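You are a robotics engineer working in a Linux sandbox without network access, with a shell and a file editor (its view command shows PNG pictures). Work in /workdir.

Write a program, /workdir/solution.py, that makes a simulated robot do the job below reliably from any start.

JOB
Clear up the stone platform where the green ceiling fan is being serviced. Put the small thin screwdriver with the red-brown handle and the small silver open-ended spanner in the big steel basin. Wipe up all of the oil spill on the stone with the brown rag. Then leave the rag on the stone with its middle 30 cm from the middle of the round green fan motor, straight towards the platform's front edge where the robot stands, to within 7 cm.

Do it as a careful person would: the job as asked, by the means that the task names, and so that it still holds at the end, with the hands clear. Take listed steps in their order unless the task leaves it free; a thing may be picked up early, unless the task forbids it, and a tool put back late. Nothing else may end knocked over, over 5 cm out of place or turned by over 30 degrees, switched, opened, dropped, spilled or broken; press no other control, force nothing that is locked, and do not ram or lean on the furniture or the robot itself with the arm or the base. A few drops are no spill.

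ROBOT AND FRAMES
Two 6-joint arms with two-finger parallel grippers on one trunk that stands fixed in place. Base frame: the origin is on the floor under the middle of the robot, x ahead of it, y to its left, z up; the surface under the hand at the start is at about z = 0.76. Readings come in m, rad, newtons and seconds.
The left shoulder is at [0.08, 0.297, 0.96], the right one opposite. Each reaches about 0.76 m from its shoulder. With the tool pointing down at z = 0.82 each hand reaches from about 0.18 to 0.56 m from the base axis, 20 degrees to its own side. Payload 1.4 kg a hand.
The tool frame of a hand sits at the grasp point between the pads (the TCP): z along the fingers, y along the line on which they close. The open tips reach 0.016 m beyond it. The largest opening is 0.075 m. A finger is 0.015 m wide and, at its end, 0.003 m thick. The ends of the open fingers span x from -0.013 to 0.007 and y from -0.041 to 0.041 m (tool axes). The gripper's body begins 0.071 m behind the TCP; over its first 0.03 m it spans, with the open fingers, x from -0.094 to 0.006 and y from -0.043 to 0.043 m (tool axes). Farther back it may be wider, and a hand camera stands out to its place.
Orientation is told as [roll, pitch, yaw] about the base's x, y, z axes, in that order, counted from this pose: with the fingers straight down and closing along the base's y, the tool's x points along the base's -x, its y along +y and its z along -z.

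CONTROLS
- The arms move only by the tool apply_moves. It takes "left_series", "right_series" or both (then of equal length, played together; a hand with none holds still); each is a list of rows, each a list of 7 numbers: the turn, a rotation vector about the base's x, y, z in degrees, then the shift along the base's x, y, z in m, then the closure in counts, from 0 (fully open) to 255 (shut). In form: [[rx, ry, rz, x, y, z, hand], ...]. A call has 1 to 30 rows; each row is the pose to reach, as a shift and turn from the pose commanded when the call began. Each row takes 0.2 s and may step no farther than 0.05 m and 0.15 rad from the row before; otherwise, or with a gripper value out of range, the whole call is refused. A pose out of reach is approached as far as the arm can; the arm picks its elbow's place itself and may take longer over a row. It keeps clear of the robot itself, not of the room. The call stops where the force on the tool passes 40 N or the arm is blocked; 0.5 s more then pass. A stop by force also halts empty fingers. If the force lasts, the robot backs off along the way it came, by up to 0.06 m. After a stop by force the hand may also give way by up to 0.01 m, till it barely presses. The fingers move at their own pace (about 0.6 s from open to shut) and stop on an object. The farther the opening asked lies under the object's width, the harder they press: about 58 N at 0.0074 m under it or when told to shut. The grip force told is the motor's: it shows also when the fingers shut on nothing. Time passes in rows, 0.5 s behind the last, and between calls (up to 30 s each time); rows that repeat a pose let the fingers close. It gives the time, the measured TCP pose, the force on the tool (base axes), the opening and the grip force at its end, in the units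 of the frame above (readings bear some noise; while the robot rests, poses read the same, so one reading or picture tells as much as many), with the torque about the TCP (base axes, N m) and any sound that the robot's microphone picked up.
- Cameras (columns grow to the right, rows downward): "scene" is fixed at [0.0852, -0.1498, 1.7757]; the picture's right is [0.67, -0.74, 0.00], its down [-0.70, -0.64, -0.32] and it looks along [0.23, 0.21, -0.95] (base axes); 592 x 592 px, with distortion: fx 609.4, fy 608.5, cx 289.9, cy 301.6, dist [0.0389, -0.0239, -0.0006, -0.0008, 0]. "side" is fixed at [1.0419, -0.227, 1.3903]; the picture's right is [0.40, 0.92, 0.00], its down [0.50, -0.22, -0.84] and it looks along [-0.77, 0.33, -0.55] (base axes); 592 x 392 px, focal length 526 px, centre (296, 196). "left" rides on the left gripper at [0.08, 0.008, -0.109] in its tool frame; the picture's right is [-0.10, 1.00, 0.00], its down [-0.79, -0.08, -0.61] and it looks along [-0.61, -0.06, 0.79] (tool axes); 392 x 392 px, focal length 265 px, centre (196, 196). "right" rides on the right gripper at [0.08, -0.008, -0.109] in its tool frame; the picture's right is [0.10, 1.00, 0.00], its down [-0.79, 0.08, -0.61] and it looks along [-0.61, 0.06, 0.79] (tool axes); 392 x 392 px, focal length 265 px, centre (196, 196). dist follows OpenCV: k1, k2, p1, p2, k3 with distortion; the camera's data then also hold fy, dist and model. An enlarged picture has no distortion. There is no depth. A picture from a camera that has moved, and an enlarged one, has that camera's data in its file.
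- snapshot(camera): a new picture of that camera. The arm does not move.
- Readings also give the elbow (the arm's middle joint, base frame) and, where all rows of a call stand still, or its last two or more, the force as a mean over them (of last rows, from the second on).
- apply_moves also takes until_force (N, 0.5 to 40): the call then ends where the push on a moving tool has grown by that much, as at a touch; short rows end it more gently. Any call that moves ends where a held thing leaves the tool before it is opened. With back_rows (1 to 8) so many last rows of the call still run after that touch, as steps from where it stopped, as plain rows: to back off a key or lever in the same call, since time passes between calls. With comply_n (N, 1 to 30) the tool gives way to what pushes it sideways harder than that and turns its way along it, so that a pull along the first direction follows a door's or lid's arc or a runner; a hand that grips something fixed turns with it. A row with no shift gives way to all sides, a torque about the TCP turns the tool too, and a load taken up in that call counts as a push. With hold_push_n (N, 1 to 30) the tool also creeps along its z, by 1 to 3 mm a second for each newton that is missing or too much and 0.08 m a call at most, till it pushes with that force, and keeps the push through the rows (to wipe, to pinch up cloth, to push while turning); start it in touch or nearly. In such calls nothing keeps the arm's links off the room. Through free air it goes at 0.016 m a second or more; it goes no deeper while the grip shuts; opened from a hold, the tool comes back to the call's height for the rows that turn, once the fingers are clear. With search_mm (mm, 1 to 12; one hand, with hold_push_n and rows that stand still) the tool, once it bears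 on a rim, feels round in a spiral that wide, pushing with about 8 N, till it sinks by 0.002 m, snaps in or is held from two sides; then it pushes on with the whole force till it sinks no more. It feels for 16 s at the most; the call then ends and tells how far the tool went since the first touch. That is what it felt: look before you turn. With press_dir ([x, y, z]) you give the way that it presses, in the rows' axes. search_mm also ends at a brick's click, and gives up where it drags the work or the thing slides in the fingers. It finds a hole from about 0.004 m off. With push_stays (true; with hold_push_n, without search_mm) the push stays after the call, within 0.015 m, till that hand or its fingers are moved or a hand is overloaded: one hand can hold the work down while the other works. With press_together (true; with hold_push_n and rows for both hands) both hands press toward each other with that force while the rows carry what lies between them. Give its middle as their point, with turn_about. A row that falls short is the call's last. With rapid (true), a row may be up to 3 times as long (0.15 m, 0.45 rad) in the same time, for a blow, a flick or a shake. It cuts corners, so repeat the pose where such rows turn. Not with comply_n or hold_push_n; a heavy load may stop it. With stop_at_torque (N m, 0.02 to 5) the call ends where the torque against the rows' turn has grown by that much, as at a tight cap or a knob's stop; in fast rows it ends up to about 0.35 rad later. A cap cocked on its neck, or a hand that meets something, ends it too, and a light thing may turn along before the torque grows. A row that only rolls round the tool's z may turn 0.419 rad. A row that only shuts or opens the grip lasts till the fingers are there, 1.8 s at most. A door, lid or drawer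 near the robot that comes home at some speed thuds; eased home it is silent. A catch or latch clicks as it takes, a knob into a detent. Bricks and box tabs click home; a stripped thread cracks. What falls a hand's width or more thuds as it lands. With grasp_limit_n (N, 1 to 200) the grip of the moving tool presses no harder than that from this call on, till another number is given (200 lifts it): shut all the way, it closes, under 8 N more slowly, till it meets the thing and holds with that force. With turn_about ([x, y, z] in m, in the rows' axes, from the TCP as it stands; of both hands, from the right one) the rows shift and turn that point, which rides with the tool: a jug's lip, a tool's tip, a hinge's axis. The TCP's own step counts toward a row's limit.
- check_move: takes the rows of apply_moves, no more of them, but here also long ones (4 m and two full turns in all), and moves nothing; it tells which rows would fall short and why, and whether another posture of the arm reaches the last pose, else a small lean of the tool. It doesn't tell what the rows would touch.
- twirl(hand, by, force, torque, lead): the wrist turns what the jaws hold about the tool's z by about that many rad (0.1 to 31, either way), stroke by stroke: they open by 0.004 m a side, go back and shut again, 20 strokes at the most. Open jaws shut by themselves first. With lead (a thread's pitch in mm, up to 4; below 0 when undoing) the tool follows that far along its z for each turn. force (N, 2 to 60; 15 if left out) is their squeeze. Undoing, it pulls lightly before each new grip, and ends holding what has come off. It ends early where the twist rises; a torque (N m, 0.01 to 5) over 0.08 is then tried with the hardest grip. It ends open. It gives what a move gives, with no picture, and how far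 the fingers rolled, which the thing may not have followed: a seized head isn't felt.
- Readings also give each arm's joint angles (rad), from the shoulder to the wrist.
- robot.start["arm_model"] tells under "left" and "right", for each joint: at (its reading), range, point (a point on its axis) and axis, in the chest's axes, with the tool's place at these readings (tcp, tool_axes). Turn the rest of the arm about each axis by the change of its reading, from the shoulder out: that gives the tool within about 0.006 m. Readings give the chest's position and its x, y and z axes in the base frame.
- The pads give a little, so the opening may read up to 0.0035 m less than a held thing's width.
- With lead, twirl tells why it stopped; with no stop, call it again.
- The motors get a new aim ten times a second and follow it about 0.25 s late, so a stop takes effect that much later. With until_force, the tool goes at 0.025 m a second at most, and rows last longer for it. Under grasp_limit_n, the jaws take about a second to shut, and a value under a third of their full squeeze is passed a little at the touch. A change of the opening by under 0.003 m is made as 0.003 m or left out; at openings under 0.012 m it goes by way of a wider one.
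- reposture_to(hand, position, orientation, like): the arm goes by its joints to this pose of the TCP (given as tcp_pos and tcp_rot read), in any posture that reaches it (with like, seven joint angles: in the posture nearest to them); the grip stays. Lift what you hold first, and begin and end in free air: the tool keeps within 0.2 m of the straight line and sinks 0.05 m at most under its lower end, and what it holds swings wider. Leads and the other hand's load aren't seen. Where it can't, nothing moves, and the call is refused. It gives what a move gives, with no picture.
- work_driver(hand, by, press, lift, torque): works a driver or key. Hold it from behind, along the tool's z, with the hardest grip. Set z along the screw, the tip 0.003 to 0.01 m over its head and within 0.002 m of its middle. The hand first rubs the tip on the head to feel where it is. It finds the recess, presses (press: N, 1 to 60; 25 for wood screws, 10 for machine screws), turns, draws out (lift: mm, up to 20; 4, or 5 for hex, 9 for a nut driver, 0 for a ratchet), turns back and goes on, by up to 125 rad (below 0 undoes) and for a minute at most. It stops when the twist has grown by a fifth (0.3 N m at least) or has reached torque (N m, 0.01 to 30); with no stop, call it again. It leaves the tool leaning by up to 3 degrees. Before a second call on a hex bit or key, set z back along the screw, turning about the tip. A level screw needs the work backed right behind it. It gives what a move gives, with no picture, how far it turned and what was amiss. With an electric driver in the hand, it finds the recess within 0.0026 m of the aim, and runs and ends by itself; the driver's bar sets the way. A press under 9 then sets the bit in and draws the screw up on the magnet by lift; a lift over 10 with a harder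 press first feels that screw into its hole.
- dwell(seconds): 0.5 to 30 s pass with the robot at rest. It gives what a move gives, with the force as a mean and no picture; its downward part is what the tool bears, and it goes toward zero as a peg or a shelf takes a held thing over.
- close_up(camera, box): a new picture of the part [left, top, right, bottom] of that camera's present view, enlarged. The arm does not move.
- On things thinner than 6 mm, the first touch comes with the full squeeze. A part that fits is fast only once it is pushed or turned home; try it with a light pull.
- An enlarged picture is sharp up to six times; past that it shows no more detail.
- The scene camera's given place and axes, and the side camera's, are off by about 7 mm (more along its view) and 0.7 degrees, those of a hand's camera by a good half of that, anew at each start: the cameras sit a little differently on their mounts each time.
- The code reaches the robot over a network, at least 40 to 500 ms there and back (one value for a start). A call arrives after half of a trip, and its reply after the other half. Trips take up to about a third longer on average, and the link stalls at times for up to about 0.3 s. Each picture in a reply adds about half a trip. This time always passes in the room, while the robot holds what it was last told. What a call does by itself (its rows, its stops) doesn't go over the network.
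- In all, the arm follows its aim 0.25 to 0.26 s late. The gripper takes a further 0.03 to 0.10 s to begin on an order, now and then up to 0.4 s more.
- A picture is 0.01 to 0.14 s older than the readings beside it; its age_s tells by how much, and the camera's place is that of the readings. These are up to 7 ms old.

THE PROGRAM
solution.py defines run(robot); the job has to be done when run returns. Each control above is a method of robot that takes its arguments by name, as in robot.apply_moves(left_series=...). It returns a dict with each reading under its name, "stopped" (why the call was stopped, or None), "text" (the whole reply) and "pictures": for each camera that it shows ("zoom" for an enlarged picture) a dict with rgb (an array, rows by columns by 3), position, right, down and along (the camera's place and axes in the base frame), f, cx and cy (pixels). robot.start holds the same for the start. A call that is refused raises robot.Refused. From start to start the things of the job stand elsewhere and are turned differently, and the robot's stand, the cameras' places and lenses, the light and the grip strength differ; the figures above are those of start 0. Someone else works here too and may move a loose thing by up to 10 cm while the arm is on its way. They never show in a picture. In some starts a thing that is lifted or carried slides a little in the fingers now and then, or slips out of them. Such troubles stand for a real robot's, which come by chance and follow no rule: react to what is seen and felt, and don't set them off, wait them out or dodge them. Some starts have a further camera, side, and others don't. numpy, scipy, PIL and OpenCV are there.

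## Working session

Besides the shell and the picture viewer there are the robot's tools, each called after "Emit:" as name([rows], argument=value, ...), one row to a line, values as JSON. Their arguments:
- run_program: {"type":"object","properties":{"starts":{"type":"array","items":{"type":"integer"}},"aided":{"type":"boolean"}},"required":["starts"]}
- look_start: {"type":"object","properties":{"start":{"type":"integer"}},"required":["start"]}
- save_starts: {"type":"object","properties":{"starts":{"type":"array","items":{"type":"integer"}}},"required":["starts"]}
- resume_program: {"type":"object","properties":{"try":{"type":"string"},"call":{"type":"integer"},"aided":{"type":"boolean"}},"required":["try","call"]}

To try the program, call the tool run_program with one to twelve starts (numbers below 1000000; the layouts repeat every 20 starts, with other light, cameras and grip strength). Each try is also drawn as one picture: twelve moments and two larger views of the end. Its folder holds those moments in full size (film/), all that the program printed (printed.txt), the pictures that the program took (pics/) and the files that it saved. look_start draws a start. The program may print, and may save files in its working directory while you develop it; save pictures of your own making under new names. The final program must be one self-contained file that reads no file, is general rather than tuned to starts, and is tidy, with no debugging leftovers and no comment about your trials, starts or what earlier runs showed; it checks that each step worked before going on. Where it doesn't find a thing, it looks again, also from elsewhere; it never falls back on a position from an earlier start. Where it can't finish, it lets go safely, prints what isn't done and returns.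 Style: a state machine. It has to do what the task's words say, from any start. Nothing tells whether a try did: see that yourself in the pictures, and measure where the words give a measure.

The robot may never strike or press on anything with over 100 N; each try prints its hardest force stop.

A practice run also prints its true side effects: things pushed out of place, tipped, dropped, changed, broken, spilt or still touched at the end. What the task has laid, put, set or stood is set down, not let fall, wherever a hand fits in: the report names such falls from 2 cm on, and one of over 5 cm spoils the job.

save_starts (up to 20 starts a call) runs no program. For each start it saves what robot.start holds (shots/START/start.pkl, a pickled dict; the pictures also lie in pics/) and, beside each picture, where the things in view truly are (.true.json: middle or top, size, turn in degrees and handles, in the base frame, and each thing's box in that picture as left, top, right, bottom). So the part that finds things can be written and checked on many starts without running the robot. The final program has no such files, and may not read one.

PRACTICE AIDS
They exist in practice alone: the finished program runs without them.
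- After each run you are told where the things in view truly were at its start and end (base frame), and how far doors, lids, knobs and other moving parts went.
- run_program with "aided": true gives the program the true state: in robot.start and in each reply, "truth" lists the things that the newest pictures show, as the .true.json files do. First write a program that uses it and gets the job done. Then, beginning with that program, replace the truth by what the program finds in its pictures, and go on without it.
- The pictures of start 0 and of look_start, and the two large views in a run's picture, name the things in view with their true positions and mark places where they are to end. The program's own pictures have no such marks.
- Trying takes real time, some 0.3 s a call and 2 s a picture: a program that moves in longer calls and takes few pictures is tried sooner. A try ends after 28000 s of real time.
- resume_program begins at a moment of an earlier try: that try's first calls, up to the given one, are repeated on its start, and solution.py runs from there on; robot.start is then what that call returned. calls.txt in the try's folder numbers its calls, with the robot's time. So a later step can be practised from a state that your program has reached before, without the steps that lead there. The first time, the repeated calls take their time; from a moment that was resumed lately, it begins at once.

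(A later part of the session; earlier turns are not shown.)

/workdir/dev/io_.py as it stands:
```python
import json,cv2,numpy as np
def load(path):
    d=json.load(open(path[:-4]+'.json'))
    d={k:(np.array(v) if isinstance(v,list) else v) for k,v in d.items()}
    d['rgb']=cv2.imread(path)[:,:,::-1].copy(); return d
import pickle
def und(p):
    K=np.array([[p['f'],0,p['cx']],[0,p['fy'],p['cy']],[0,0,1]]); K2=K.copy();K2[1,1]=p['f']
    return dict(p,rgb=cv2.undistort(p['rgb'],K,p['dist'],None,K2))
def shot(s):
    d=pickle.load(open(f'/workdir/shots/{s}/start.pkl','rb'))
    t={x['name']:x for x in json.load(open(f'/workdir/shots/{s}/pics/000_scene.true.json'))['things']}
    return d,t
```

```bash
cd /workdir && cat dev/b_move.py
```

```text
# ---------------------------------------------------------------- moving

X, Y, Z = np.eye(3)
DOWN = np.diag([-1.0, 1.0, -1.0])
FINGERTIPS = np.array([-0.003, 0.0, 0.016])
HAND_CAMERA = np.array([0.08, 0.0, -0.109])
FULL_OPENING, TOOL_OPENING, RELEASE_OPENING = 0.075, 0.036, 0.024
CARRY_Z = 0.905
HOVER, LOW_HOVER = 0.10, 0.035
TILTS = np.radians(np.arange(-24, 45, 4))


class Interrupted(Exception):
    """A move or a step did not end as planned."""


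def turn(axis, angle):
    return Rotation.from_rotvec(np.multiply.outer(angle, axis)).as_matrix()


def attitude(heading, tilt, lean=0.0):
    """Tool axes with the fingers tilted towards the heading and closing across it."""
    return turn(Z, heading) @ turn(X, lean) @ turn(Y, -tilt) @ DOWN


def turn_between(start, end):
    return Rotation.from_matrix(end @ start.T).as_rotvec()


class Kinematics:
    """One arm's joint angles in closed form: azimuth, upper arm, elbow and three at the wrist."""

    def __init__(self, start, side):
        model = start["arm_model"][side]
        used = np.linalg.norm(model["axis"], axis=1) > 0.5
        chest = np.array(start["chest position"])
        points, axes = np.array(model["point"])[used] + chest, np.array(model["axis"])[used]
        tcp, tool = np.array(model["tcp"]) + chest, np.array(model["tool_axes"]).T
        wrist = points[5] + axes[5] * np.dot(points[4] - points[5], axes[5])
        self.base = points[0, :2]
        self.shoulder = np.array([distance(points[1], self.base), points[1, 2]])
        self.upper, self.fore, self.neck = np.linalg.norm(np.diff([*points[1:4], wrist], axis=0), axis=1)
        self.wrist = tool.T @ (wrist - tcp)
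        now = self.angles(tcp, tool)
        frame = turn(Z, now[0])
        ideal = [Z, frame @ Y, frame @ Y, frame @ Y, frame @ turn(Y, now[1:4].sum()) @ X, -tool[:, 2]]
        sense = np.sign(np.sum(axes * ideal, axis=1))
        play = np.array(model["range"])[used] - np.array(model["at"])[used, None]
        self.lowest, self.highest = np.sort(now[:, None] + sense[:, None] * play, axis=1).T
        self.lowest[2] = max(self.lowest[2], 0.15)

    def angles(self, position, axes):
        x, y, z = (position + axes @ self.wrist - [*self.base, self.shoulder[1]]).T
        azimuth = np.arctan2(y, x)
        pitch, sway, roll = Rotation.from_matrix(turn(Z, -azimuth) @ axes @ DOWN).as_euler("YXZ").T
        out = np.hypot(x, y) - self.shoulder[0] + self.neck * np.sin(pitch)
        up = z + self.neck * np.cos(pitch)
        cosine = (out ** 2 + up ** 2 - self.upper ** 2 - self.fore ** 2) / (2 * self.upper * self.fore)
        elbow = np.arccos(np.clip(cosine, -1, 1))
        upper = np.arctan2(out, up) - np.arctan2(self.fore * np.sin(elbow), self.upper + self.fore * np.cos(elbow))
        return np.array([azimuth, upper, elbow, pitch - upper - elbow, sway, roll]).T

    def pose(self, angles):
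        azimuth, upper, elbow, wrist, sway, roll = angles
        slopes = np.cumsum([upper, elbow, wrist])
        lengths = np.array([self.upper, self.fore, -self.neck])
        out, up = self.shoulder + [lengths @ np.sin(slopes), lengths @ np.cos(slopes)]
        axes = turn(Z, azimuth) @ Rotation.from_euler("YXZ", [slopes[2], sway, roll]).as_matrix() @ DOWN
        return np.append(self.base + out * unit(azimuth), up) - axes @ self.wrist, axes

    def margin(self, position, axes):
        """The angle left to the nearest joint limit; below 0 where the pose is out of reach."""
        angles = self.angles(position, axes)
        return np.minimum(angles - self.lowest, self.highest - angles).min(axis=-1)


class Arm:
    """Moves one hand to poses on the map, allowing for how far it truly is from its readings."""

    def __init__(self, robot, readings, side):
        self.robot, self.readings, self.side = robot, readings, side
        self.joints = Kinematics(robot.start, side)
        self.outward = 1 if side == "left" else -1
        self.shift, self.twist = np.zeros(3), np.eye(3)
        self.opening = FULL_OPENING

    def reading(self):
        rotation = Rotation.from_euler("xyz", self.readings[self.side + "_tcp_rot"])
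        return np.array(self.readings[self.side + "_tcp_pos"]), rotation.as_matrix() @ DOWN

    def pose(self):
        position, axes = self.reading()
        return position + self.shift, self.twist @ axes

    def as_read(self, position, axes):
        return position - self.shift, self.twist.T @ axes

    def margin(self, position, axes):
        return self.joints.margin(*self.as_read(position, axes))

    def bearing(self, place):
        x, y = place[:2] - self.joints.base
        return np.arctan2(y, x)

    def tips(self):
        position, axes = self.pose()
        return position + axes @ FINGERTIPS

    def width(self):
        return self.readings[self.side + "_grip_width"]

    def holds(self):
        return self.opening == 0 and self.width() > 0.0007

    def look(self, speckles):
        """A picture from the hand, placed on the map. Where it can be fitted, the hand's error is renewed."""
        self.readings.update(self.robot.dwell(seconds=0.5))
        picture = self.robot.snapshot(camera=self.side)["pictures"][self.side]
        position, _ = self.reading()
        to_camera = picture["position"] - position
        fitted = speckles.fit(picture)
        if fitted is not None:
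            self.twist = Rotation.from_matrix(camera_axes(fitted).T @ camera_axes(picture)).as_matrix()
            self.shift = fitted["position"] - self.twist @ to_camera - position
        return with_camera(picture, position + self.shift + self.twist @ to_camera,
                           camera_axes(picture) @ self.twist.T)

    def play(self, poses, **options):
        """Runs through poses that are given as the arm reads them."""
        position, axes = self.reading()
        closure = round(255 * (1 - self.opening / FULL_OPENING))
        for first in range(0, len(poses), 30):
            part = poses[first:first + 30]
            rows = [[*np.degrees(turn_between(axes, a)).tolist(), *(p - position).tolist(), closure] for p, a in part]
            self.readings.update(self.robot.apply_moves(**{self.side + "_series": rows}, **options))
            if self.readings["stopped"]:
                raise Interrupted(self.readings["stopped"])
            position, axes = part[-1]

    def go(self, position, axes, within=0.005):
        """A straight move, made up for until the soft joints have followed."""
        goal, goal_axes = self.as_read(position, axes)
        for _ in range(3):
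            start, start_axes = self.reading()
            way, twist = goal - start, turn_between(start_axes, goal_axes)
            if np.linalg.norm(way) < within and np.linalg.norm(twist) < 8 * within:
                return
            count = int(max(np.linalg.norm(way) / 0.025, np.linalg.norm(twist) / 0.12)) + 1
            self.play([(start + share * way, turn(twist, share) @ start_axes)
                       for share in np.arange(1, count + 1) / count])
        if np.linalg.norm(goal - self.reading()[0]) > within + 0.015:
            raise Interrupted(f"the {self.side} hand fell short")

    def rise(self, height=CARRY_Z):
        """Goes up to that height, drawing in only as far as the arm's reach demands."""
        position, axes = self.pose()
        if position[2] < height - 0.015:
            inward = -unit(self.bearing(position))
            goals = [np.append(position[:2] + step * inward, height) for step in np.arange(0, 0.16, 0.01)]
            self.go(next((g for g in goals if self.margin(g, axes) > 0.08), goals[0]), axes, 0.012)

    def swing(self, end):
        """Goes to these joint angles, above everything on the stone."""
        self.rise()
        start = self.joints.angles(*self.reading())
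        floor = min(self.joints.pose(angles)[0][2] for angles in (start, end))
        for count in range(1, 120):
            poses = [self.joints.pose(angles) for angles in np.linspace(start, end, count + 1)]
            if all(np.linalg.norm(p - q) < 0.04 and np.linalg.norm(turn_between(a, b)) < 0.13
                   for (p, a), (q, b) in zip(poses, poses[1:])):
                break
        self.play([(np.append(p[:2], max(p[2], floor)), a) for p, a in poses[1:]])

    def travel(self, position, axes):
        """Goes to a pose by way of the free air above it."""
        above = np.append(position[:2], max(position[2], CARRY_Z))
        self.swing(self.joints.angles(*self.as_read(above, axes)))
        self.go(position, axes, 0.01)

    def hover(self, stance):
        self.travel(stance.position - HOVER * stance.axes[:, 2], stance.axes)

    def touch_down(self, stance, height, force):
        self.go(stance.position + height * Z, stance.axes, 0.008)
        self.press(force, 10)

    def release(self, opening):
        self.grip(opening)
        self.rise()

    def park(self):
        parked = np.array([0.9 * self.outward, 0.0, 1.5, -1.7, 0.0, 0.0])
        if np.abs(self.joints.angles(*self.reading()) - parked).max() > 0.15:
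            self.swing(parked)

    def step_aside(self, azimuth):
        """Carries what the hand holds out of the scene camera's way, keeping it above the stone."""
        self.swing(np.array([azimuth, 0.55, 1.1, -2.0, 0.0, 0.0]))

    def grip(self, opening):
        self.opening = opening
        self.play([self.reading()] * 2)

    def press(self, force, rows=8):
        """Sinks until the fingertips bear on what is under them."""
        self.play([self.reading()] * rows, hold_push_n=force, press_dir=[0, 0, -1])

    def rub(self, corners, force):
        """Slides through these places while pressing down."""
        position, axes = self.reading()
        here = self.tips()[:2]
        path = [here]
        for corner in corners:
            path.extend(np.linspace(path[-1], corner, int(distance(path[-1], corner) / 0.02) + 2)[1:])
        self.play([(position + np.append(point - here, 0), axes) for point in path[1:]],
                  hold_push_n=force, press_dir=[0, 0, -1])


# ---------------------------------------------------------------- planning

Stance = namedtuple("Stance", "cost spot position axes heading tilt lean along")


def hand_outline(opening):
    """Points on the fingers, their linkage, the gripper's body and its camera, in tool axes."""
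    half = opening / 2
    lines = [((-0.094, -0.045, -0.071), (-0.094, 0.045, -0.071)), ((0, 0, -0.115), (0.075, 0, -0.115))]
    for side in (-1, 1):
        lines += [((-0.02, side * (half + 0.004), 0), (-0.094, side * (half + 0.012), -0.062)),
                  ((0.007, side * (half + 0.004), 0), (0.007, side * (half + 0.008), -0.07)),
                  ((-0.005, side * (half + 0.008), 0), (-0.03, side * (half + 0.04), -0.06)),
                  ((-0.094, side * 0.045, -0.071), (0.006, side * 0.045, -0.071)),
                  ((0.088, side * 0.02, -0.102), (0.102, side * 0.02, -0.12))]
    return np.vstack([np.linspace(start, end, 5) for start, end in lines])


def gap_to_line(points, start, end):
    way = end - start
    share = np.clip((points - start) @ way / (way @ way), 0, 1)
    return np.linalg.norm(points - start - share[..., None] * way, axis=-1)


def clearance(points, basin):
    """The least gap between each set of points and the robot's own shelf or the basin's wall."""
    shelf = np.maximum(points[..., 0] - SHELF_EDGE, points[..., 2] - SHELF_TOP) - 0.015
    if basin is None:
        return shelf.min(axis=-1)
    section = np.stack([np.linalg.norm(points[..., :2] - basin, axis=-1), points[..., 2]], axis=-1)
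    wall = gap_to_line(section, np.array([FLOOR_RADIUS, STONE]), np.array([RIM_RADII[1], RIM_Z])) - 0.005
    return np.minimum(wall, shelf).min(axis=-1)


class Stances:
    """The ways of setting the fingertips down at or near a place, in arrays of equal length."""

    def __init__(self, place, headings, along=(0.0,), aside=(0.0,), leans=(0.0,)):
        grid = np.meshgrid(headings, along, aside, np.radians(leans), TILTS)
        self.heading, self.along, self.aside, self.lean, self.tilt = (values.ravel() for values in grid)
        self.spot = place + (self.along * unit(self.heading) + self.aside * unit(self.heading + np.pi / 2)).T
        self.axes = attitude(self.heading, self.tilt, self.lean)
        self.position = np.insert(self.spot, 2, STONE, axis=1) - self.axes @ FINGERTIPS

    def best(self, arm, basin, opening, offsets, cost):
        """The cheapest stance that stays in reach and clear at each offset from it, or None."""
        outline = hand_outline(opening) @ self.axes.transpose(0, 2, 1)
        poses = [self.position + offset for offset in offsets]
        margin = np.min([arm.margin(position, self.axes) for position in poses], axis=0)
        gap = np.min([clearance(outline + position[:, None], basin) for position in poses], axis=0)
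        cost = cost + 60 * np.maximum(0, 0.4 - margin) + 3000 * np.maximum(0, 0.025 - gap)
        cost[(margin < 0.05) | (gap < 0.004)] = np.inf
        i = np.argmin(cost)
        if np.isinf(cost[i]):
            return None
        return Stance(cost[i], self.spot[i], self.position[i], self.axes[i],
                      self.heading[i], self.tilt[i], self.lean[i], self.along[i])

    def way_in(self):
        """Offsets along the way down to a stance: from carrying height, along the fingers."""
        back = -self.axes[:, :, 2]
        above = HOVER * back
        above[:, 2] = CARRY_Z - self.position[:, 2]
        return [above, HOVER * back, HOVER * back / 2, 0.05 * Z, -0.005 * Z]


def plan_pick(arm, tool, basin, failed):
    """How this arm best takes a tool; failed lists the headings that it has tried in vain."""
    ways = Stances(tool.spot, (tool.angle, tool.angle + np.pi), along=(-0.018, -0.009, 0, 0.009, 0.018),
                   leans=np.arange(-20, 21, 5))
    cost = np.degrees(np.abs(ways.tilt) + 4 * np.abs(ways.lean)) + 500 * np.abs(ways.along)
    for heading in failed:
        cost += 30 * (np.cos(ways.heading - heading) > 0.9)
    return ways.best(arm, basin, TOOL_OPENING, ways.way_in(), cost)


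def held_ends(tool, pick):
    """How far a tool reaches behind and ahead of the fingertips that took it."""
    return np.sort(np.sign(np.cos(pick.heading - tool.angle)) * np.array(tool.ends)) - pick.along


def plan_stow(arm, pick, ends, basin, taken):
    """How this arm best lays the held tool flat on the basin's floor, beside the lines in taken."""
    ways = Stances(basin, np.radians(np.arange(-180, 180, 15)), along=(-ends.mean(),),
                   aside=(-0.022, 0, 0.022), leans=(-16, -8, 0, 8, 16))
    slant = np.degrees(np.abs(ways.tilt - pick.tilt))
    cost = slant + 0.03 * slant ** 2 + 0.5 * np.degrees(np.abs(ways.lean - pick.lean)) + 5 * (ways.aside == 0)
    body = ways.spot[:, None] - basin + np.linspace(*ends, 9)[:, None] * unit(ways.heading).T[:, None]
    for start, end in taken:
        cost += 300 * np.maximum(0, 0.03 - gap_to_line(body, start, end)).mean(axis=1)
        cost += 500 * np.maximum(0, 0.03 - gap_to_line(ways.spot - basin, start, end))
    above = np.outer(CARRY_Z - ways.position[:, 2], Z)
    return ways.best(arm, basin, RELEASE_OPENING, [above, 0.04 * Z, -0.002 * Z], cost)


def plan_rag(arm, place, basin):
    """How this arm best takes or lays the rag there, or as near to there as it reaches."""
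    ways = Stances(place, arm.bearing(place) + np.radians([-20, 0, 20]), along=np.arange(-0.07, 0.001, 0.005))
    cost = np.degrees(np.abs(ways.tilt - 0.25) + 0.2 * np.abs(ways.heading - arm.bearing(place))) - 600 * ways.along
    return ways.best(arm, basin, FULL_OPENING, ways.way_in(), cost)


def wiping_path(oily, spacing=0.016, overshoot=0.045):
    """Back and forth over the oily points, then again crosswise. The overshoot makes up for the drag."""
    low, high = oily.min(axis=0), oily.max(axis=0)
    path = []
    for axis in (0, 1):
        first, last = low[1 - axis] - spacing, high[1 - axis] + spacing
        lanes = np.linspace(first, last, int((last - first) / spacing) + 2)
        ends = [low[axis] - overshoot, high[axis] + overshoot]
        for lane in lanes:
            path += [(lane, end) if axis else (end, lane) for end in ends]
            ends.reverse()
    return np.array([*path, (low + high) / 2])


def plan_wipe(arm, path, basin):
    """A stance at the end of a path, in an attitude in which this arm can rub all along it."""
    middle = path[-1]
    ways = Stances(middle, arm.bearing(middle) + np.radians([-20, 0, 20]))
    cost = np.degrees(np.abs(ways.tilt - 0.17) + 0.2 * np.abs(ways.heading - arm.bearing(middle)))
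    corners = [np.append(corner - middle, 0) for corner in cv2.convexHull(path.astype(np.float32))[:, 0]]
    return ways.best(arm, basin, 0.0, ways.way_in() + corners, cost)


def vantage(arm, place, height=0.36):
    """A pose from which the hand camera looks at a place as steeply as the arm allows, or None."""
    heading = arm.bearing(place)
    for tilt in TILTS[TILTS > -0.1]:
        axes = attitude(heading, tilt)
        camera = np.append(place - height * np.tan(tilt + 0.33) * unit(heading), STONE + height)
        position = camera - axes @ HAND_CAMERA
        if arm.margin(position, axes) > 0.15:
            return position, axes
    return None
```

```bash
cd /workdir && cat dev/c_job.py
```

```text
# ---------------------------------------------------------------- the job

UNDONE = {SCREWDRIVER: "the screwdriver is not in the basin", SPANNER: "the spanner is not in the basin",
          OIL: "the oil is not all wiped up", RAG: "the rag does not lie 30 cm in front of the motor"}
MAX_TRIES, MAX_INTERRUPTIONS = 10, 20
LOOKOUTS = [np.array([x, y]) for x in (0.85, 0.58, 0.38) for y in (0.15, 0.5, -0.15)]


class Eyes:
    """Takes the pictures in which things are looked for."""

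    def __init__(self, robot, arms):
        self.robot, self.arms = robot, arms
        self.scene = robot.start["pictures"]["scene"]
        self.size = np.array(self.scene["rgb"].shape[1::-1])
        self.overview = self.speckles = None

    def scene_part(self, low, high):
        box = [int(value) for value in (*low, *high)]
        return self.robot.close_up(camera="scene", box=box)["pictures"]["zoom"]

    def mosaic(self):
        half = self.size // 2
        return [self.scene_part(half * corner, half * corner + half) for corner in ((0, 0), (0, 1), (1, 0), (1, 1))]

    def renew_overview(self):
        self.overview = self.mosaic()
        self.speckles = Speckles(self.overview)

    def through(self, arm):
        return arm.look(self.speckles)

    def look_at(self, place):
        """Pictures of a place: one from the nearest free hand, none if no hand can see it."""
        free = sorted((arm for arm in self.arms if not arm.holds()), key=lambda a: distance(a.joints.base, place))
        for arm in free:
            pose = vantage(arm, place)
            if pose is not None:
                make_room_for(arm, self.arms)
                arm.travel(*pose)
                return [self.through(arm)]
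        return []

    def look_closely(self, place, radius):
        """An enlarged scene picture of a place, or a hand's picture where that camera doesn't cover it."""
        ring = np.insert(place + radius * unit(np.arange(8) * np.pi / 4).T, 2, STONE, axis=1)
        pixels = np.column_stack(project(self.scene, ring))
        if not np.all((pixels > 0) & (pixels < self.size)):
            return self.look_at(place)
        half = min(np.ptp(pixels, axis=0).max(), self.size.min() / 2)
        middle = np.clip(pixels.mean(axis=0), half, self.size - half)
        return [self.scene_part(middle - half, middle + half)]

    def search(self, finder, *likely):
        """Looks for a thing in the overview, then with the hands: at the likely places, then all round."""
        found = finder(self.overview)
        for place in (*likely, *LOOKOUTS):
            if found is None and place is not None:
                found = finder(self.look_at(place))
        return found


def make_room_for(arm, arms):
    for other in arms:
        if other is not arm and not other.holds():
            other.park()


class Job:
    """The state machine: each state is a method that returns the next state, or None at the end."""

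    def __init__(self, robot):
        self.robot = robot
        readings = dict(robot.start)
        self.arms = [Arm(robot, readings, side) for side in ("left", "right")]
        self.eyes = Eyes(robot, self.arms)
        self.done, self.given_up, self.tries = set(), set(), Counter()
        self.basin = self.motor = self.rag = self.spill = self.oily = self.lost_at = None
        self.step = self.tool = self.arm = self.pick = None
        self.failed_picks, self.basin_contents = [], []

    def run(self):
        state, interruptions = self.survey, 0
        while state is not None:
            try:
                state = state()
            except (Interrupted, self.robot.Refused) as trouble:
                print(f"{state.__name__} was interrupted: {trouble}")
                interruptions += 1
                if interruptions > MAX_INTERRUPTIONS + 2:
                    break
                state = self.recover if interruptions < MAX_INTERRUPTIONS else self.abandon
        undone = [text for step, text in UNDONE.items() if step not in self.done]
        print("Not done: " + "; ".join(undone) + "." if undone else "The job is done.")

    def may_try(self):
        """Counts one more try at the present step, and gives the step up after too many."""
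        self.tries[self.step] += 1
        if self.tries[self.step] > MAX_TRIES:
            self.given_up.add(self.step)
        return self.step not in self.given_up

    def survey(self):
        for arm in self.arms:
            arm.park()
        self.eyes.renew_overview()
        self.basin = self.eyes.search(find_basin, self.basin)
        return self.check_oil if self.basin is None else self.check_tools

    # The tools

    def check_tools(self):
        """Turns to the first tool that lies outside the basin."""
        for name, finder in TOOL_FINDERS.items():
            if name in self.given_up:
                continue
            tool = finder(self.eyes.overview)
            if tool is None and name not in self.done:
                tool = (finder(self.eyes.look_at(self.basin), around(self.basin, 0.2))
                        or self.eyes.search(finder, self.lost_at))
            if tool is not None and distance(tool.spot, self.basin) > RIM_RADII[0]:
                self.done.discard(name)
                self.step, self.tool = name, tool
                return self.approach_tool
            (self.done if tool is not None or name in self.done else self.given_up).add(name)
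        return self.check_oil

    def plan_tool(self, arm):
        """The cost of picking and stowing the tool with this arm, and the stance to pick it in."""
        pick = plan_pick(arm, self.tool, self.basin, [heading for a, heading in self.failed_picks if a is arm])
        stow = pick and plan_stow(arm, pick, held_ends(self.tool, pick), self.basin, self.basin_contents)
        return (pick.cost + stow.cost, pick) if stow else (np.inf, None)

    def see_tool_again(self):
        """Looks through the hand; tells how far the tool's ends are from where they were, or None."""
        before = self.tool
        seen = TOOL_FINDERS[self.step]([self.eyes.through(self.arm)], around(before.spot, 0.18))
        if seen is None:
            return None
        # One end may be out of a close view, so which end is ahead is kept from the overview.
        turned = (seen.angle - before.angle + np.pi / 2) % np.pi - np.pi / 2
        self.tool = seen._replace(angle=before.angle + turned)
        return distance(seen.spot, before.spot) + 0.06 * abs(turned)

    def approach_tool(self):
        plans = {arm: self.plan_tool(arm) for arm in self.arms}
        self.arm = arm = min(self.arms, key=lambda a: plans[a][0])
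        self.pick = plans[arm][1]
        if self.pick is None or not self.may_try():
            self.given_up.add(self.step)
            return self.survey
        make_room_for(arm, self.arms)
        arm.rise()
        arm.opening = TOOL_OPENING
        arm.hover(self.pick)
        moved = self.see_tool_again()
        if moved is None:
            return self.recover
        revised = self.plan_tool(arm)[1]
        if moved > 0.03 or revised is None or np.cos(revised.heading - self.pick.heading) < 0:
            return self.approach_tool
        self.pick = revised
        return self.pick_tool

    def pick_tool(self):
        arm, pick, planned = self.arm, self.pick, self.tool.spot
        arm.go(pick.position - HOVER * pick.axes[:, 2], pick.axes, 0.012)
        arm.go(pick.position - LOW_HOVER * pick.axes[:, 2], pick.axes)
        if (self.see_tool_again() or 0) > 0.015:
            return self.approach_tool
        arm.go(pick.position + np.append(self.tool.spot - planned, 0.009), pick.axes, 0.002)
        arm.press(3)
        # Closing part way lets leaning fingertips sink further before they meet the flat tool.
        arm.grip(0.02)
        arm.press(4, 4)
        arm.grip(0)
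        if not 0.004 < arm.width() < 0.016:
            arm.release(TOOL_OPENING)
            return self.recover
        arm.rise()
        return self.stow_tool

    def stow_tool(self):
        arm, ends = self.arm, held_ends(self.tool, self.pick)
        stow = plan_stow(arm, self.pick, ends, self.basin, self.basin_contents)
        if stow is None or not arm.holds():
            return self.recover
        position = stow.position
        for move, height in ((arm.travel, CARRY_Z), (arm.go, RIM_Z + 0.03)):
            move(np.append(position[:2], height), stow.axes)
            floor = find_basin_floor(self.eyes.through(arm), self.basin)
            if floor is None:
                return self.find_basin_again
            position = stow.position + np.append(floor - self.basin, FLOOR_Z - STONE)
        arm.touch_down(stow._replace(position=position), 0.016, 3)
        if not arm.holds() or arm.tips()[2] > FLOOR_Z + 0.028:
            return self.recover
        arm.release(RELEASE_OPENING)
        self.basin_contents.append([stow.spot - self.basin + end * unit(stow.heading) for end in ends])
        self.done.add(self.step)
        self.failed_picks = []
        return self.survey

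    def find_basin_again(self):
        """With the tool in hand, steps aside so that the scene camera sees where the basin is now."""
        self.arm.step_aside(0.45 * self.arm.outward)
        basin = find_basin(self.eyes.mosaic())
        if basin is None or not self.may_try():
            return self.recover
        self.basin = basin
        return self.stow_tool

    # The oil and the rag

    def check_oil(self):
        self.motor = self.eyes.search(find_motor, self.motor)
        if self.spill is None and OIL not in self.given_up:
            things = [thing for thing in (self.basin, self.motor) if thing is not None]
            self.spill = self.oily = self.eyes.search(lambda pictures: find_oil(pictures, things))
            if self.spill is None:
                self.given_up.add(OIL)
        self.rag = self.eyes.search(find_rag, self.lost_at, self.rag)
        if self.rag is None or OIL in self.done | self.given_up:
            return self.check_rag
        self.step = OIL
        return self.grip_rag

    def check_rag(self):
        self.step = RAG
        if self.rag is None or self.motor is None:
            return self.finish
        miss = distance(self.rag, self.motor + RAG_FROM_MOTOR)
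        if miss < min(0.03 + 0.008 * self.tries[RAG], 0.06):
            self.done.add(RAG)
        return self.finish if RAG in self.done | self.given_up else self.grip_rag

    def rag_cost(self, arm):
        """How hard it is for this arm to take the rag and do the present step with it."""
        take = plan_rag(arm, self.rag, self.basin)
        use = (plan_wipe(arm, wiping_path(self.oily), self.basin) if self.step == OIL
               else plan_rag(arm, self.motor + RAG_FROM_MOTOR, self.basin))
        return (take.cost if take else np.inf) + (use.cost if use else 1000)

    def grip_rag(self):
        if not self.may_try():
            return self.check_rag
        self.arm = arm = min(self.arms, key=self.rag_cost)
        make_room_for(arm, self.arms)
        arm.opening = FULL_OPENING
        for back in (HOVER, HOVER / 2):
            self.pick = pick = plan_rag(arm, self.rag, self.basin)
            if pick is None:
                return self.survey
            (arm.travel if back == HOVER else arm.go)(pick.position - back * pick.axes[:, 2] + 0.02 * Z, pick.axes)
            if not rag_covers(self.eyes.through(arm), pick.spot):
                return self.survey
        arm.touch_down(pick, 0.025, 4)
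        arm.grip(0)
        arm.rise()
        if not arm.holds():
            return self.recover
        return self.wipe if self.step == OIL else self.lay_rag

    def wipe(self):
        arm, path, force = self.arm, wiping_path(self.oily), min(5 + self.tries[OIL], 10)
        stance = plan_wipe(arm, path, self.basin)
        if stance is None:
            return self.lay_rag
        arm.hover(stance)
        arm.touch_down(stance, 0.025, force)
        arm.rub(path, force)
        arm.rise()
        return self.inspect

    def inspect(self):
        """Holds the rag aside, still above the stone, and looks for what is left of the oil."""
        arm, middle = self.arm, self.spill.mean(axis=0)
        arm.step_aside(arm.bearing(middle) + 0.7 * arm.outward)
        pictures = self.eyes.look_closely(middle, 0.06)
        if not pictures or not arm.holds():
            return self.recover
        residue = find_residue(pictures, self.spill)
        if len(residue) == 0:
            self.done.add(OIL)
            return self.lay_rag
        self.oily = residue
        # After every second round the rag is laid down, to be gripped afresh.
        return self.wipe if self.tries[OIL] % 2 and self.may_try() else self.lay_rag

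    def lay_rag(self):
        arm = self.arm
        stance = None if self.motor is None else plan_rag(arm, self.motor + RAG_FROM_MOTOR, self.basin)
        if stance is None:
            return self.recover
        arm.hover(stance)
        arm.go(stance.position + 0.012 * Z, stance.axes, 0.008)
        arm.release(FULL_OPENING)
        self.rag = stance.spot
        return self.survey

    # Trouble and the end

    def recover(self):
        """Notes the failed try, sets what is still held down where it was taken, and frees the hand."""
        arm, pick = self.arm, self.pick
        self.arm = None
        if arm is not None and pick is not None:
            self.lost_at = arm.tips()[:2]
            if self.step in TOOL_FINDERS:
                self.failed_picks.append((arm, pick.heading))
        for arm in self.arms:
            if arm.holds():
                arm.hover(pick)
                arm.touch_down(pick, 0.02, 2)
            if arm.opening == 0:
                arm.release(TOOL_OPENING)
        return self.survey

    def abandon(self):
        """Sets down what is held right where the hands are."""
        for arm in self.arms:
            if arm.holds():
                for _ in range(3):
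                    arm.press(2, 30)
                arm.release(TOOL_OPENING)
        return self.finish

    def finish(self):
        for arm in self.arms:
            arm.park()
        return None


def run(robot):
    Job(robot).run()
```

```bash
cd /workdir && cat dev/build.sh dev/d_trace.py dev/sum.py dev/oil.py && ls runs | tail -20 && python3 dev/sum.py runs/010_start*
```

```text
cd /workdir
if [ "$1" = final ]; then cat dev/a_see.py dev/b_move.py dev/c_job.py > solution.py; else cat dev/a_see.py dev/b_move.py dev/c_job.py dev/d_trace.py > solution.py; fi
cat dev/a_see.py dev/b_move.py dev/c_job.py > dev/sol.py


def _trace():
    import functools, time
    log = open("log.txt", "w")
    def fmt(v):
        if isinstance(v, np.ndarray): return str(np.round(v, 3).tolist()) if v.size < 5 else f"<{len(v)} pts {v.min(0).round(3)} {v.max(0).round(3)}>"
        if isinstance(v, Tool): return f"Tool({fmt(v.spot)},{np.degrees(v.angle):.0f})"
        if isinstance(v, Stance): return f"St(c{v.cost:.0f} {fmt(v.spot)} h{np.degrees(v.heading):.0f} t{np.degrees(v.tilt):.0f} l{np.degrees(v.lean):.0f} a{v.along:.3f})"
        if isinstance(v, dict): return "pic"
        if isinstance(v, float): return f"{v:.3f}"
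        return getattr(v, "__name__", str(v))
    def out(*a): log.write(" ".join(map(str, a)) + "\n"); log.flush()
    def wrap(f, after):
        @functools.wraps(f)
        def g(*a, **k):
            try: r = f(*a, **k)
            except Exception as e:
                out("  !!", f.__name__, repr(e)[:200]); raise
            after(f.__name__, a, r); return r
        return g
    G = globals()
    for n in [n for n in G if n.startswith("find_")]:
        G[n] = wrap(G[n], lambda n, a, r: out("   ", n, fmt(r)))
    for n in list(TOOL_FINDERS): TOOL_FINDERS[n] = G[TOOL_FINDERS[n].__name__]
    for n in ("plan_pick", "plan_stow", "plan_rag", "plan_wipe"):
        G[n] = wrap(G[n], lambda n, a, r: out("   ", n, a[0].side, fmt(r)))
    for n in ("survey check_tools approach_tool pick_tool stow_tool find_basin_again check_oil check_rag grip_rag wipe inspect lay_rag recover abandon finish").split():
        if hasattr(Job, n): setattr(Job, n, wrap(getattr(Job, n), lambda n, a, r: out(f"{a[0].arms[0].readings['time']} cpu{time.process_time():.0f}", n, "->", fmt(r))))
    def arm_line(n, a, r):
        s = a[0]; R = s.readings
        out("     ", n, s.side, "tips", fmt(s.tips()), "F", R[s.side + "_wrist_force"], "w", s.width())
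    for n in ("press", "grip", "rub"): setattr(Arm, n, wrap(getattr(Arm, n), arm_line))
    def play_line(n, a, r):
        extra = [l for l in a[0].readings["text"].split("\n") if l.strip() and not l.startswith(("left_", "right_", "chest", "time", "left joints", "right joints"))]
        if any("reach" in l or "sound" in l or "heard" in l for l in extra): out("      note", fmt(a[0].tips()), str(extra)[:220])
    Arm.play = wrap(Arm.play, play_line)
    Speckles.fit = wrap(Speckles.fit, lambda n, a, r: r is None and out("      no fit"))
    Arm.look = wrap(Arm.look, lambda n, a, r: out("      look", a[0].side, "shift", (a[0].shift * 1000).round(), "twist", np.degrees(Rotation.from_matrix(a[0].twist).as_rotvec()).round(1)))
_trace()
# compact summary of runs: unusual trace lines
import sys,re,os
for d in sys.argv[1:]:
    f=d+'/log.txt'
    if not os.path.exists(f): continue
    L=open(f).read().split('\n')
    st=[l.split()[2] for l in L if ' -> ' in l and not l.startswith('  ')]
    ab={'survey':'S','check_tools':'','approach_tool':'a','pick_tool':'p','stow_tool':'s','check_oil':'','check_rag':'','grip_rag':'g','wipe':'w','inspect':'i','lay_rag':'l','recover':'R','finish':'F','find_basin_again':'B','abandon':'X','rake_tool':'K','rake':'K'}
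    odd=[l.strip()[:170] for l in L if re.search(r'!!|note|residue <|floor None|find_rag None|find_oil None|find_basin None|plan_(rag|wipe) left None',l)]
    print(d.split('start')[1],''.join(ab.get(s,s) for s in st),'nofit',sum('no fit' in l for l in L),odd or '')
# before / inspection / end maps of the oil's place, and a contrast-stretched olive index
import sys,glob,os; sys.path.insert(0,'/workdir/dev')
from sol import *
from io_ import load
cols=[]
for d in sys.argv[1:]:
    Zs=[load(f) for f in sorted(glob.glob(d+'/pics/*zoom.png'))]
    f0=Zs[0]["f"]; mos=[z for z in Zs if z["f"]<1.12*f0]; ins=[z for z in Zs if z["f"]>=1.12*f0]
    first=mos[:4]; b=find_basin(first); m=find_motor(first)
    sp=find_oil(first,[x for x in (b,m) if x is not None]); c=sp.mean(0) if sp is not None else b+[.16,.38]
    A=around(c,0.1); ims=[]
    for P in (first,ins[-1:],mos[-4:]):
        v=Map(P,A,pixel=0.001); ims.append(v.rgb[:200,:200,::-1].copy())
        if P is not first and len(P)==1:
            L,a,bb=v.lab(1.5); ims.append(cv2.cvtColor(np.clip(100+20*np.minimum(bb,-2*a),0,255).astype('u1'),cv2.COLOR_GRAY2BGR)[:200,:200])
    while len(ims)<4: ims.append(np.zeros((200,200,3),'u1'))
    cv2.putText(ims[0],d.split('start')[-1]+f' n={len(ins)}',(3,14),0,0.5,(0,255,255),1)
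    cols.append(np.vstack(ims))
cv2.imwrite('/workdir/dev/v.png',np.hstack(cols))
008_start11
008_start19
009_start62
009_start68
009_start73
009_start74
009_start77
009_start78
010_start62
010_start81
010_start83
010_start84
010_start85
010_start86
010_start87
010_start89
010_start90
010_start92
010_start95
010_start96
62 SapsSapsSgwilSF nofit 2 
81 SapsSapsSgwilSglSF nofit 2 
83 SapsSapsSgwilSglSF nofit 1 
84 SaRSapsSapsS nofit 1 ["!! find_screwdriver ValueError('not enough values to unpack (expected 2, got 1)')", "!! check_tools ValueError('not enough values to unpack (expected 2, got 1)')"]
85 SapsSapsSgwilSF nofit 2 
86 SapsSapsSgwilSF nofit 0 
87 SapsSapsSgwilSglSF nofit 2 
89 SapsSapsSgwilSF nofit 3 
90 SapsSapsSgwilSF nofit 1 
92 SapsSapsSgwilSglSF nofit 3 
95 SapsSapsSgwilSF nofit 1 
96 SaRSapsSapsSgwilSglSF nofit 2 ["!! play Interrupted('stopped in row 6 (left hand): the held thing left the tool; the commanded pose is now the measured one')", "!! pick_tool Interrupted('stopped in row 6 (left hand): the held thing left the tool; the commanded pose is now the measured one')"]
```

```bash
cd /workdir && python3 dev/oil.py runs/010_start*
```

```text
(no output)
```

View /workdir/dev/v.png

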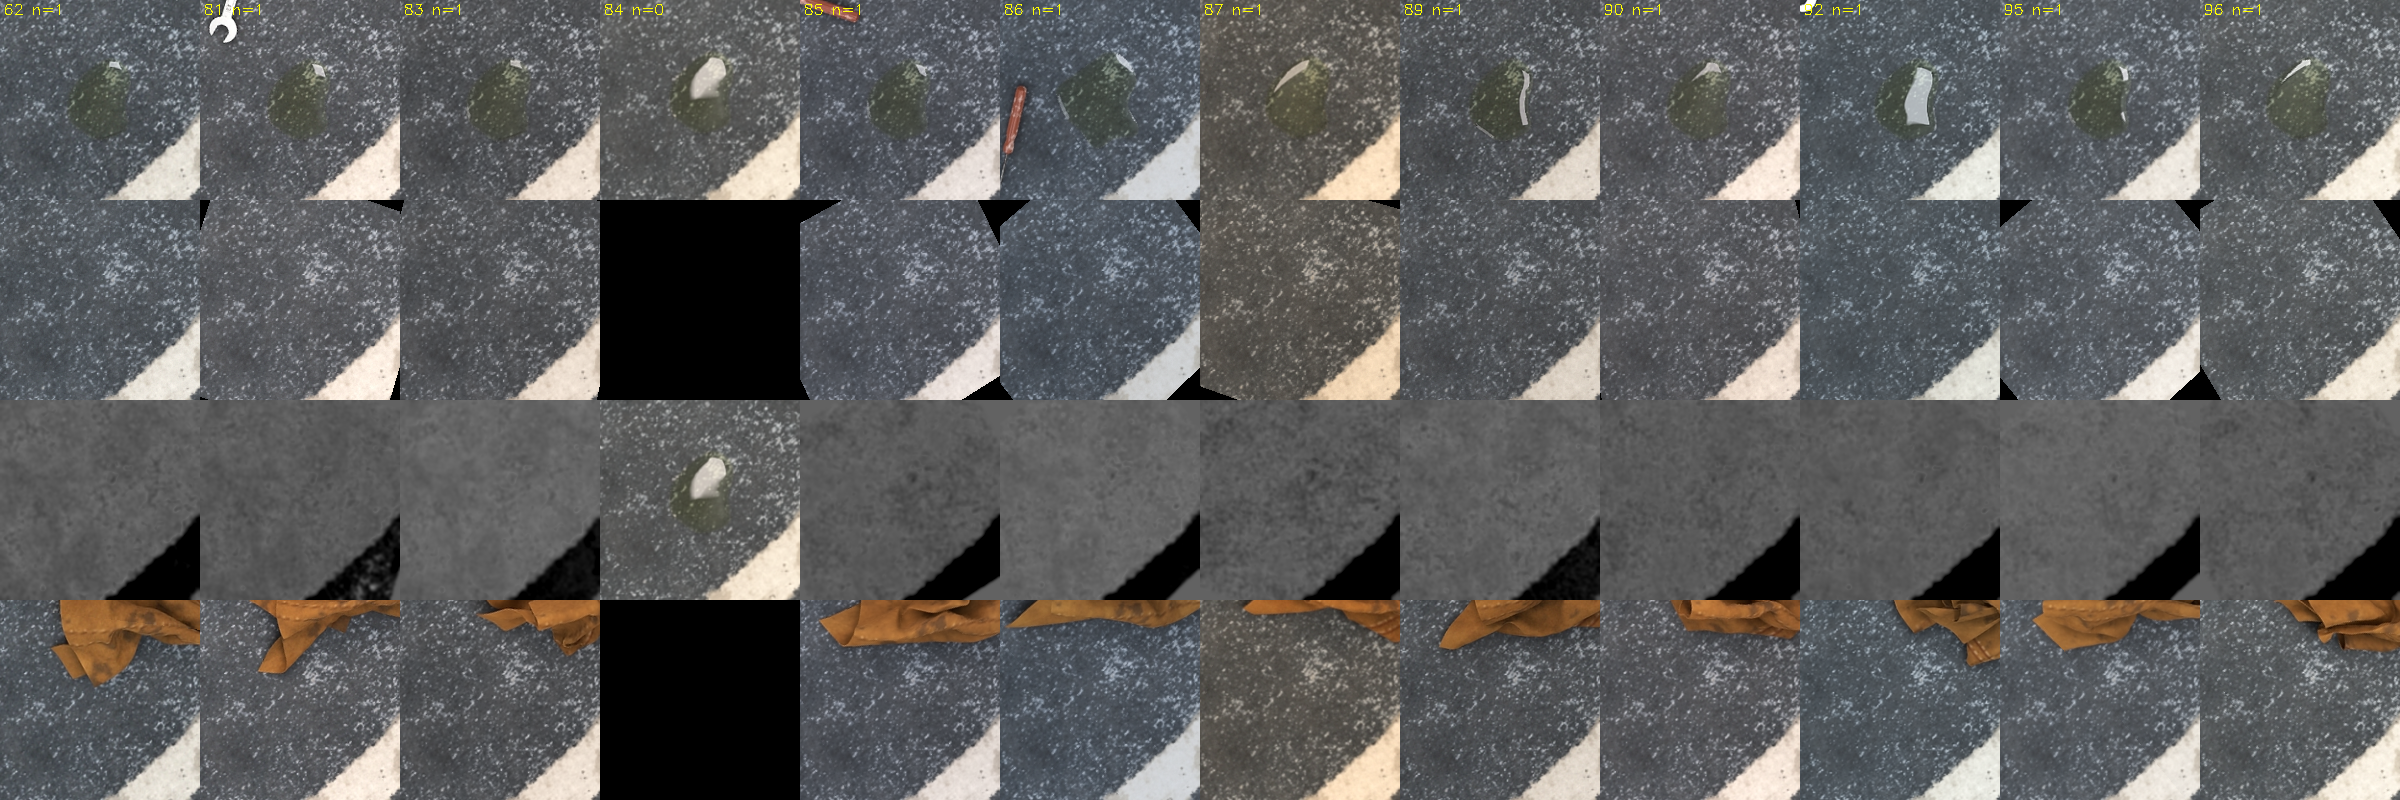

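```bash
cd /workdir && cat runs/010_start84/log.txt | head -90; echo ======; head -60 runs/010_start90/log.txt; ls runs/010_start90 runs/010_start90/film
```

```text
    find_basin [0.378, -0.108]
5.6 cpu2 survey -> check_tools
    find_screwdriver Tool([0.342, 0.187],-100)
5.6 cpu3 check_tools -> approach_tool
    plan_pick left St(c0 [0.342, 0.187] h-100 t0 l0 a0.000)
    plan_stow left St(c22 [0.379, -0.138] h45 t0 l-16 a-0.020)
    plan_pick right St(c24 [0.342, 0.187] h80 t24 l0 a0.000)
    plan_stow right St(c34 [0.392, -0.122] h-45 t12 l0 a0.020)
      look left shift [-9. 36. -0.] twist [3.3 4.7 2.4]
    find_screwdriver None
16.3 cpu3 approach_tool -> recover
16.3 cpu3 recover -> survey
    find_basin [0.378, -0.108]
23.0 cpu5 survey -> check_tools
    find_screwdriver Tool([0.341, 0.187],-100)
23.0 cpu5 check_tools -> approach_tool
    plan_pick left St(c2 [0.341, 0.187] h80 t0 l0 a0.000)
    plan_stow left St(c64 [0.392, -0.094] h45 t12 l-8 a0.020)
    plan_pick right St(c24 [0.341, 0.187] h80 t24 l0 a0.000)
    plan_stow right St(c34 [0.392, -0.122] h-45 t12 l0 a0.020)
      look right shift [ -7.  13. -12.] twist [-3.5  2.3  2.5]
    find_screwdriver Tool([0.342, 0.19],-100)
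    plan_pick right St(c20 [0.342, 0.19] h80 t20 l0 a0.000)
    plan_stow right St(c28 [0.392, -0.122] h-45 t12 l0 a0.020)
34.2 cpu6 approach_tool -> pick_tool
      look right shift [ -7.  12. -13.] twist [-3.6  2.5  2.6]
    find_screwdriver Tool([0.342, 0.191],-100)
      press right tips [0.342, 0.196, 0.762] F [1.6, 1.1, 4.5] w 0.036
      grip right tips [0.34, 0.196, 0.762] F [0.5, 0.6, 5.6] w 0.02
      press right tips [0.34, 0.196, 0.762] F [0.0, 0.9, 6.7] w 0.02
      grip right tips [0.339, 0.196, 0.762] F [-2.0, -1.9, 5.3] w 0.0088
49.8 cpu6 pick_tool -> stow_tool
    plan_stow right St(c28 [0.392, -0.122] h-45 t12 l0 a0.020)
      look right shift [-6. 11. -9.] twist [-0.9  4.5  2.6]
    find_basin_floor [0.378, -0.11]
      no fit
      look right shift [-6. 11. -9.] twist [-0.9  4.5  2.6]
    find_basin_floor [0.378, -0.106]
      press right tips [0.394, -0.12, 0.766] F [-2.1, -1.1, 5.0] w 0.0088
      grip right tips [0.394, -0.12, 0.762] F [-0.5, 0.1, 2.8] w 0.0238
68.2 cpu7 stow_tool -> survey
    find_basin [0.378, -0.108]
71.5 cpu8 survey -> check_tools
    find_screwdriver Tool([0.386, -0.121],135)
    find_spanner Tool([0.434, 0.096],95)
71.5 cpu10 check_tools -> approach_tool
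    plan_pick left St(c16 [0.434, 0.096] h275 t16 l0 a0.000)
    plan_stow left St(c48 [0.378, -0.086] h0 t12 l-8 a-0.000)
    plan_pick right St(c57 [0.435, 0.087] h95 t4 l-10 a-0.009)
    plan_stow right St(c8 [0.364, -0.127] h-15 t4 l-8 a-0.009)
      look right shift [-12.  15. -15.] twist [-3.1  3.7  2.7]
    find_spanner Tool([0.434, 0.096],95)
    plan_pick right St(c56 [0.435, 0.087] h95 t4 l-10 a-0.009)
    plan_stow right St(c8 [0.369, -0.13] h0 t4 l-8 a-0.009)
84.2 cpu10 approach_tool -> pick_tool
      look right shift [-12.  16. -14.] twist [-3.   3.5  2.7]
    find_spanner Tool([0.435, 0.097],95)
      press right tips [0.437, 0.089, 0.759] F [5.7, 8.2, 5.0] w 0.0358
      grip right tips [0.434, 0.088, 0.757] F [1.6, 3.9, 4.2] w 0.0198
      press right tips [0.434, 0.088, 0.757] F [0.5, 2.4, 5.3] w 0.0198
      grip right tips [0.434, 0.087, 0.756] F [0.3, 3.0, 5.7] w 0.0096
102.5 cpu11 pick_tool -> stow_tool
    plan_stow right St(c8 [0.369, -0.13] h0 t4 l-8 a-0.009)
      look right shift [-3. 17. -8.] twist [-0.8  4.4  2.5]
    find_basin_floor [0.38, -0.108]
      look right shift [ -5.  12. -10.] twist [-0.9  3.5  2.9]
    find_basin_floor [0.378, -0.112]
      press right tips [0.37, -0.134, 0.764] F [0.6, -0.8, 4.9] w 0.0096
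      grip right tips [0.37, -0.135, 0.761] F [-0.8, -1.3, 1.7] w 0.0246
121.1 cpu11 stow_tool -> survey
    find_basin [0.378, -0.108]
124.5 cpu13 survey -> check_tools
  !! find_screwdriver ValueError('not enough values to unpack (expected 2, got 1)')
  !! check_tools ValueError('not enough values to unpack (expected 2, got 1)')
======
    find_basin [0.388, -0.032]
5.7 cpu2 survey -> check_tools
    find_screwdriver Tool([0.332, 0.25],-45)
5.7 cpu3 check_tools -> approach_tool
    plan_pick left St(c0 [0.332, 0.25] h-45 t0 l0 a0.000)
    plan_stow left St(c8 [0.389, -0.062] h45 t0 l-8 a-0.020)
    plan_pick right St(c92 [0.332, 0.25] h-45 t0 l20 a0.000)
    plan_stow right St(c9 [0.382, -0.003] h-30 t0 l8 a-0.020)
      look left shift [-6. 10. 11.] twist [3.1 3.7 0.3]
    find_screwdriver Tool([0.333, 0.249],135)
    plan_pick left St(c0 [0.333, 0.249] h-45 t0 l0 a0.000)
    plan_stow left St(c7 [0.368, -0.054] h0 t0 l-8 a-0.020)
15.1 cpu4 approach_tool -> pick_tool
      look left shift [-8. 11.  9.] twist [3.2 3.8 0.3]
    find_screwdriver Tool([0.334, 0.248],135)
      press left tips [0.335, 0.247, 0.768] F [-0.2, -1.0, 6.7] w 0.0359
      grip left tips [0.336, 0.248, 0.768] F [1.1, 0.2, 6.2] w 0.0203
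      press left tips [0.336, 0.247, 0.767] F [-1.7, -0.7, 7.7] w 0.0203
      grip left tips [0.337, 0.247, 0.767] F [-2.6, 0.3, 7.6] w 0.0086
31.1 cpu4 pick_tool -> stow_tool
    plan_stow left St(c7 [0.368, -0.054] h0 t0 l-8 a-0.020)
      look left shift [-3. 14.  2.] twist [5.5 2.1 0.6]
    find_basin_floor [0.388, -0.032]
      look left shift [-4. 14.  1.] twist [5.6 2.4 0.3]
    find_basin_floor [0.39, -0.032]
      press left tips [0.375, -0.056, 0.778] F [1.2, 0.1, 4.9] w 0.0086
      grip left tips [0.374, -0.055, 0.775] F [-0.8, 2.8, 4.3] w 0.0245
46.3 cpu5 stow_tool -> survey
    find_basin [0.378, -0.034]
51.5 cpu6 survey -> check_tools
    find_screwdriver Tool([0.372, -0.055],-180)
    find_spanner Tool([0.526, 0.165],160)
51.5 cpu7 check_tools -> approach_tool
    plan_pick left St(c9 [0.526, 0.165] h340 t8 l0 a0.000)
    plan_stow left St(c16 [0.378, -0.012] h0 t8 l0 a-0.000)
    plan_pick right St(c145 [0.517, 0.168] h340 t44 l20 a-0.009)
    plan_stow right St(c72 [0.369, -0.012] h0 t20 l16 a-0.009)
      look left shift [-11.   7.   3.] twist [3.4 4.1 0.7]
    find_spanner Tool([0.528, 0.166],158)
    plan_pick left St(c9 [0.528, 0.166] h338 t8 l0 a0.000)
    plan_stow left St(c16 [0.378, -0.012] h0 t8 l0 a-0.000)
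61.8 cpu8 approach_tool -> pick_tool
      look left shift [-12.   6.   3.] twist [3.3 4.2 0.5]
    find_spanner Tool([0.527, 0.164],160)
      press left tips [0.525, 0.165, 0.767] F [-3.1, 1.2, 4.8] w 0.0355
      grip left tips [0.527, 0.164, 0.768] F [2.8, -0.9, 4.9] w 0.0207
      press left tips [0.527, 0.164, 0.767] F [0.8, -1.1, 6.1] w 0.0207
      grip left tips [0.527, 0.164, 0.767] F [-4.4, 1.2, 5.9] w 0.0091
77.7 cpu8 pick_tool -> stow_tool
    plan_stow left St(c16 [0.378, -0.012] h0 t8 l0 a-0.000)
      look left shift [-5. 12.  2.] twist [5.2 2.3 0.5]
    find_basin_floor [0.382, -0.036]
      look left shift [-4. 13.  1.] twist [5.5 2.2 0.7]
    find_basin_floor [0.38, -0.036]
      press left tips [0.383, -0.016, 0.773] F [0.6, -0.2, 4.7] w 0.0091
      grip left tips [0.383, -0.018, 0.773] F [-2.1, 2.7, 3.1] w 0.0241
92.6 cpu9 stow_tool -> survey
    find_basin [0.378, -0.034]
97.3 cpu10 survey -> check_tools
    find_screwdriver Tool([0.372, -0.055],-180)
runs/010_start90:
calls.txt
film
film.png
log.txt
pics
printed.txt
solution.py

runs/010_start90/film:
00_0s.png
01_13s.png
02_30s.png
03_42s.png
04_59s.png
05_71s.png
06_89s.png
07_106s.png
08_120s.png
09_138s.png
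10_174s.png
11_188s.png
```

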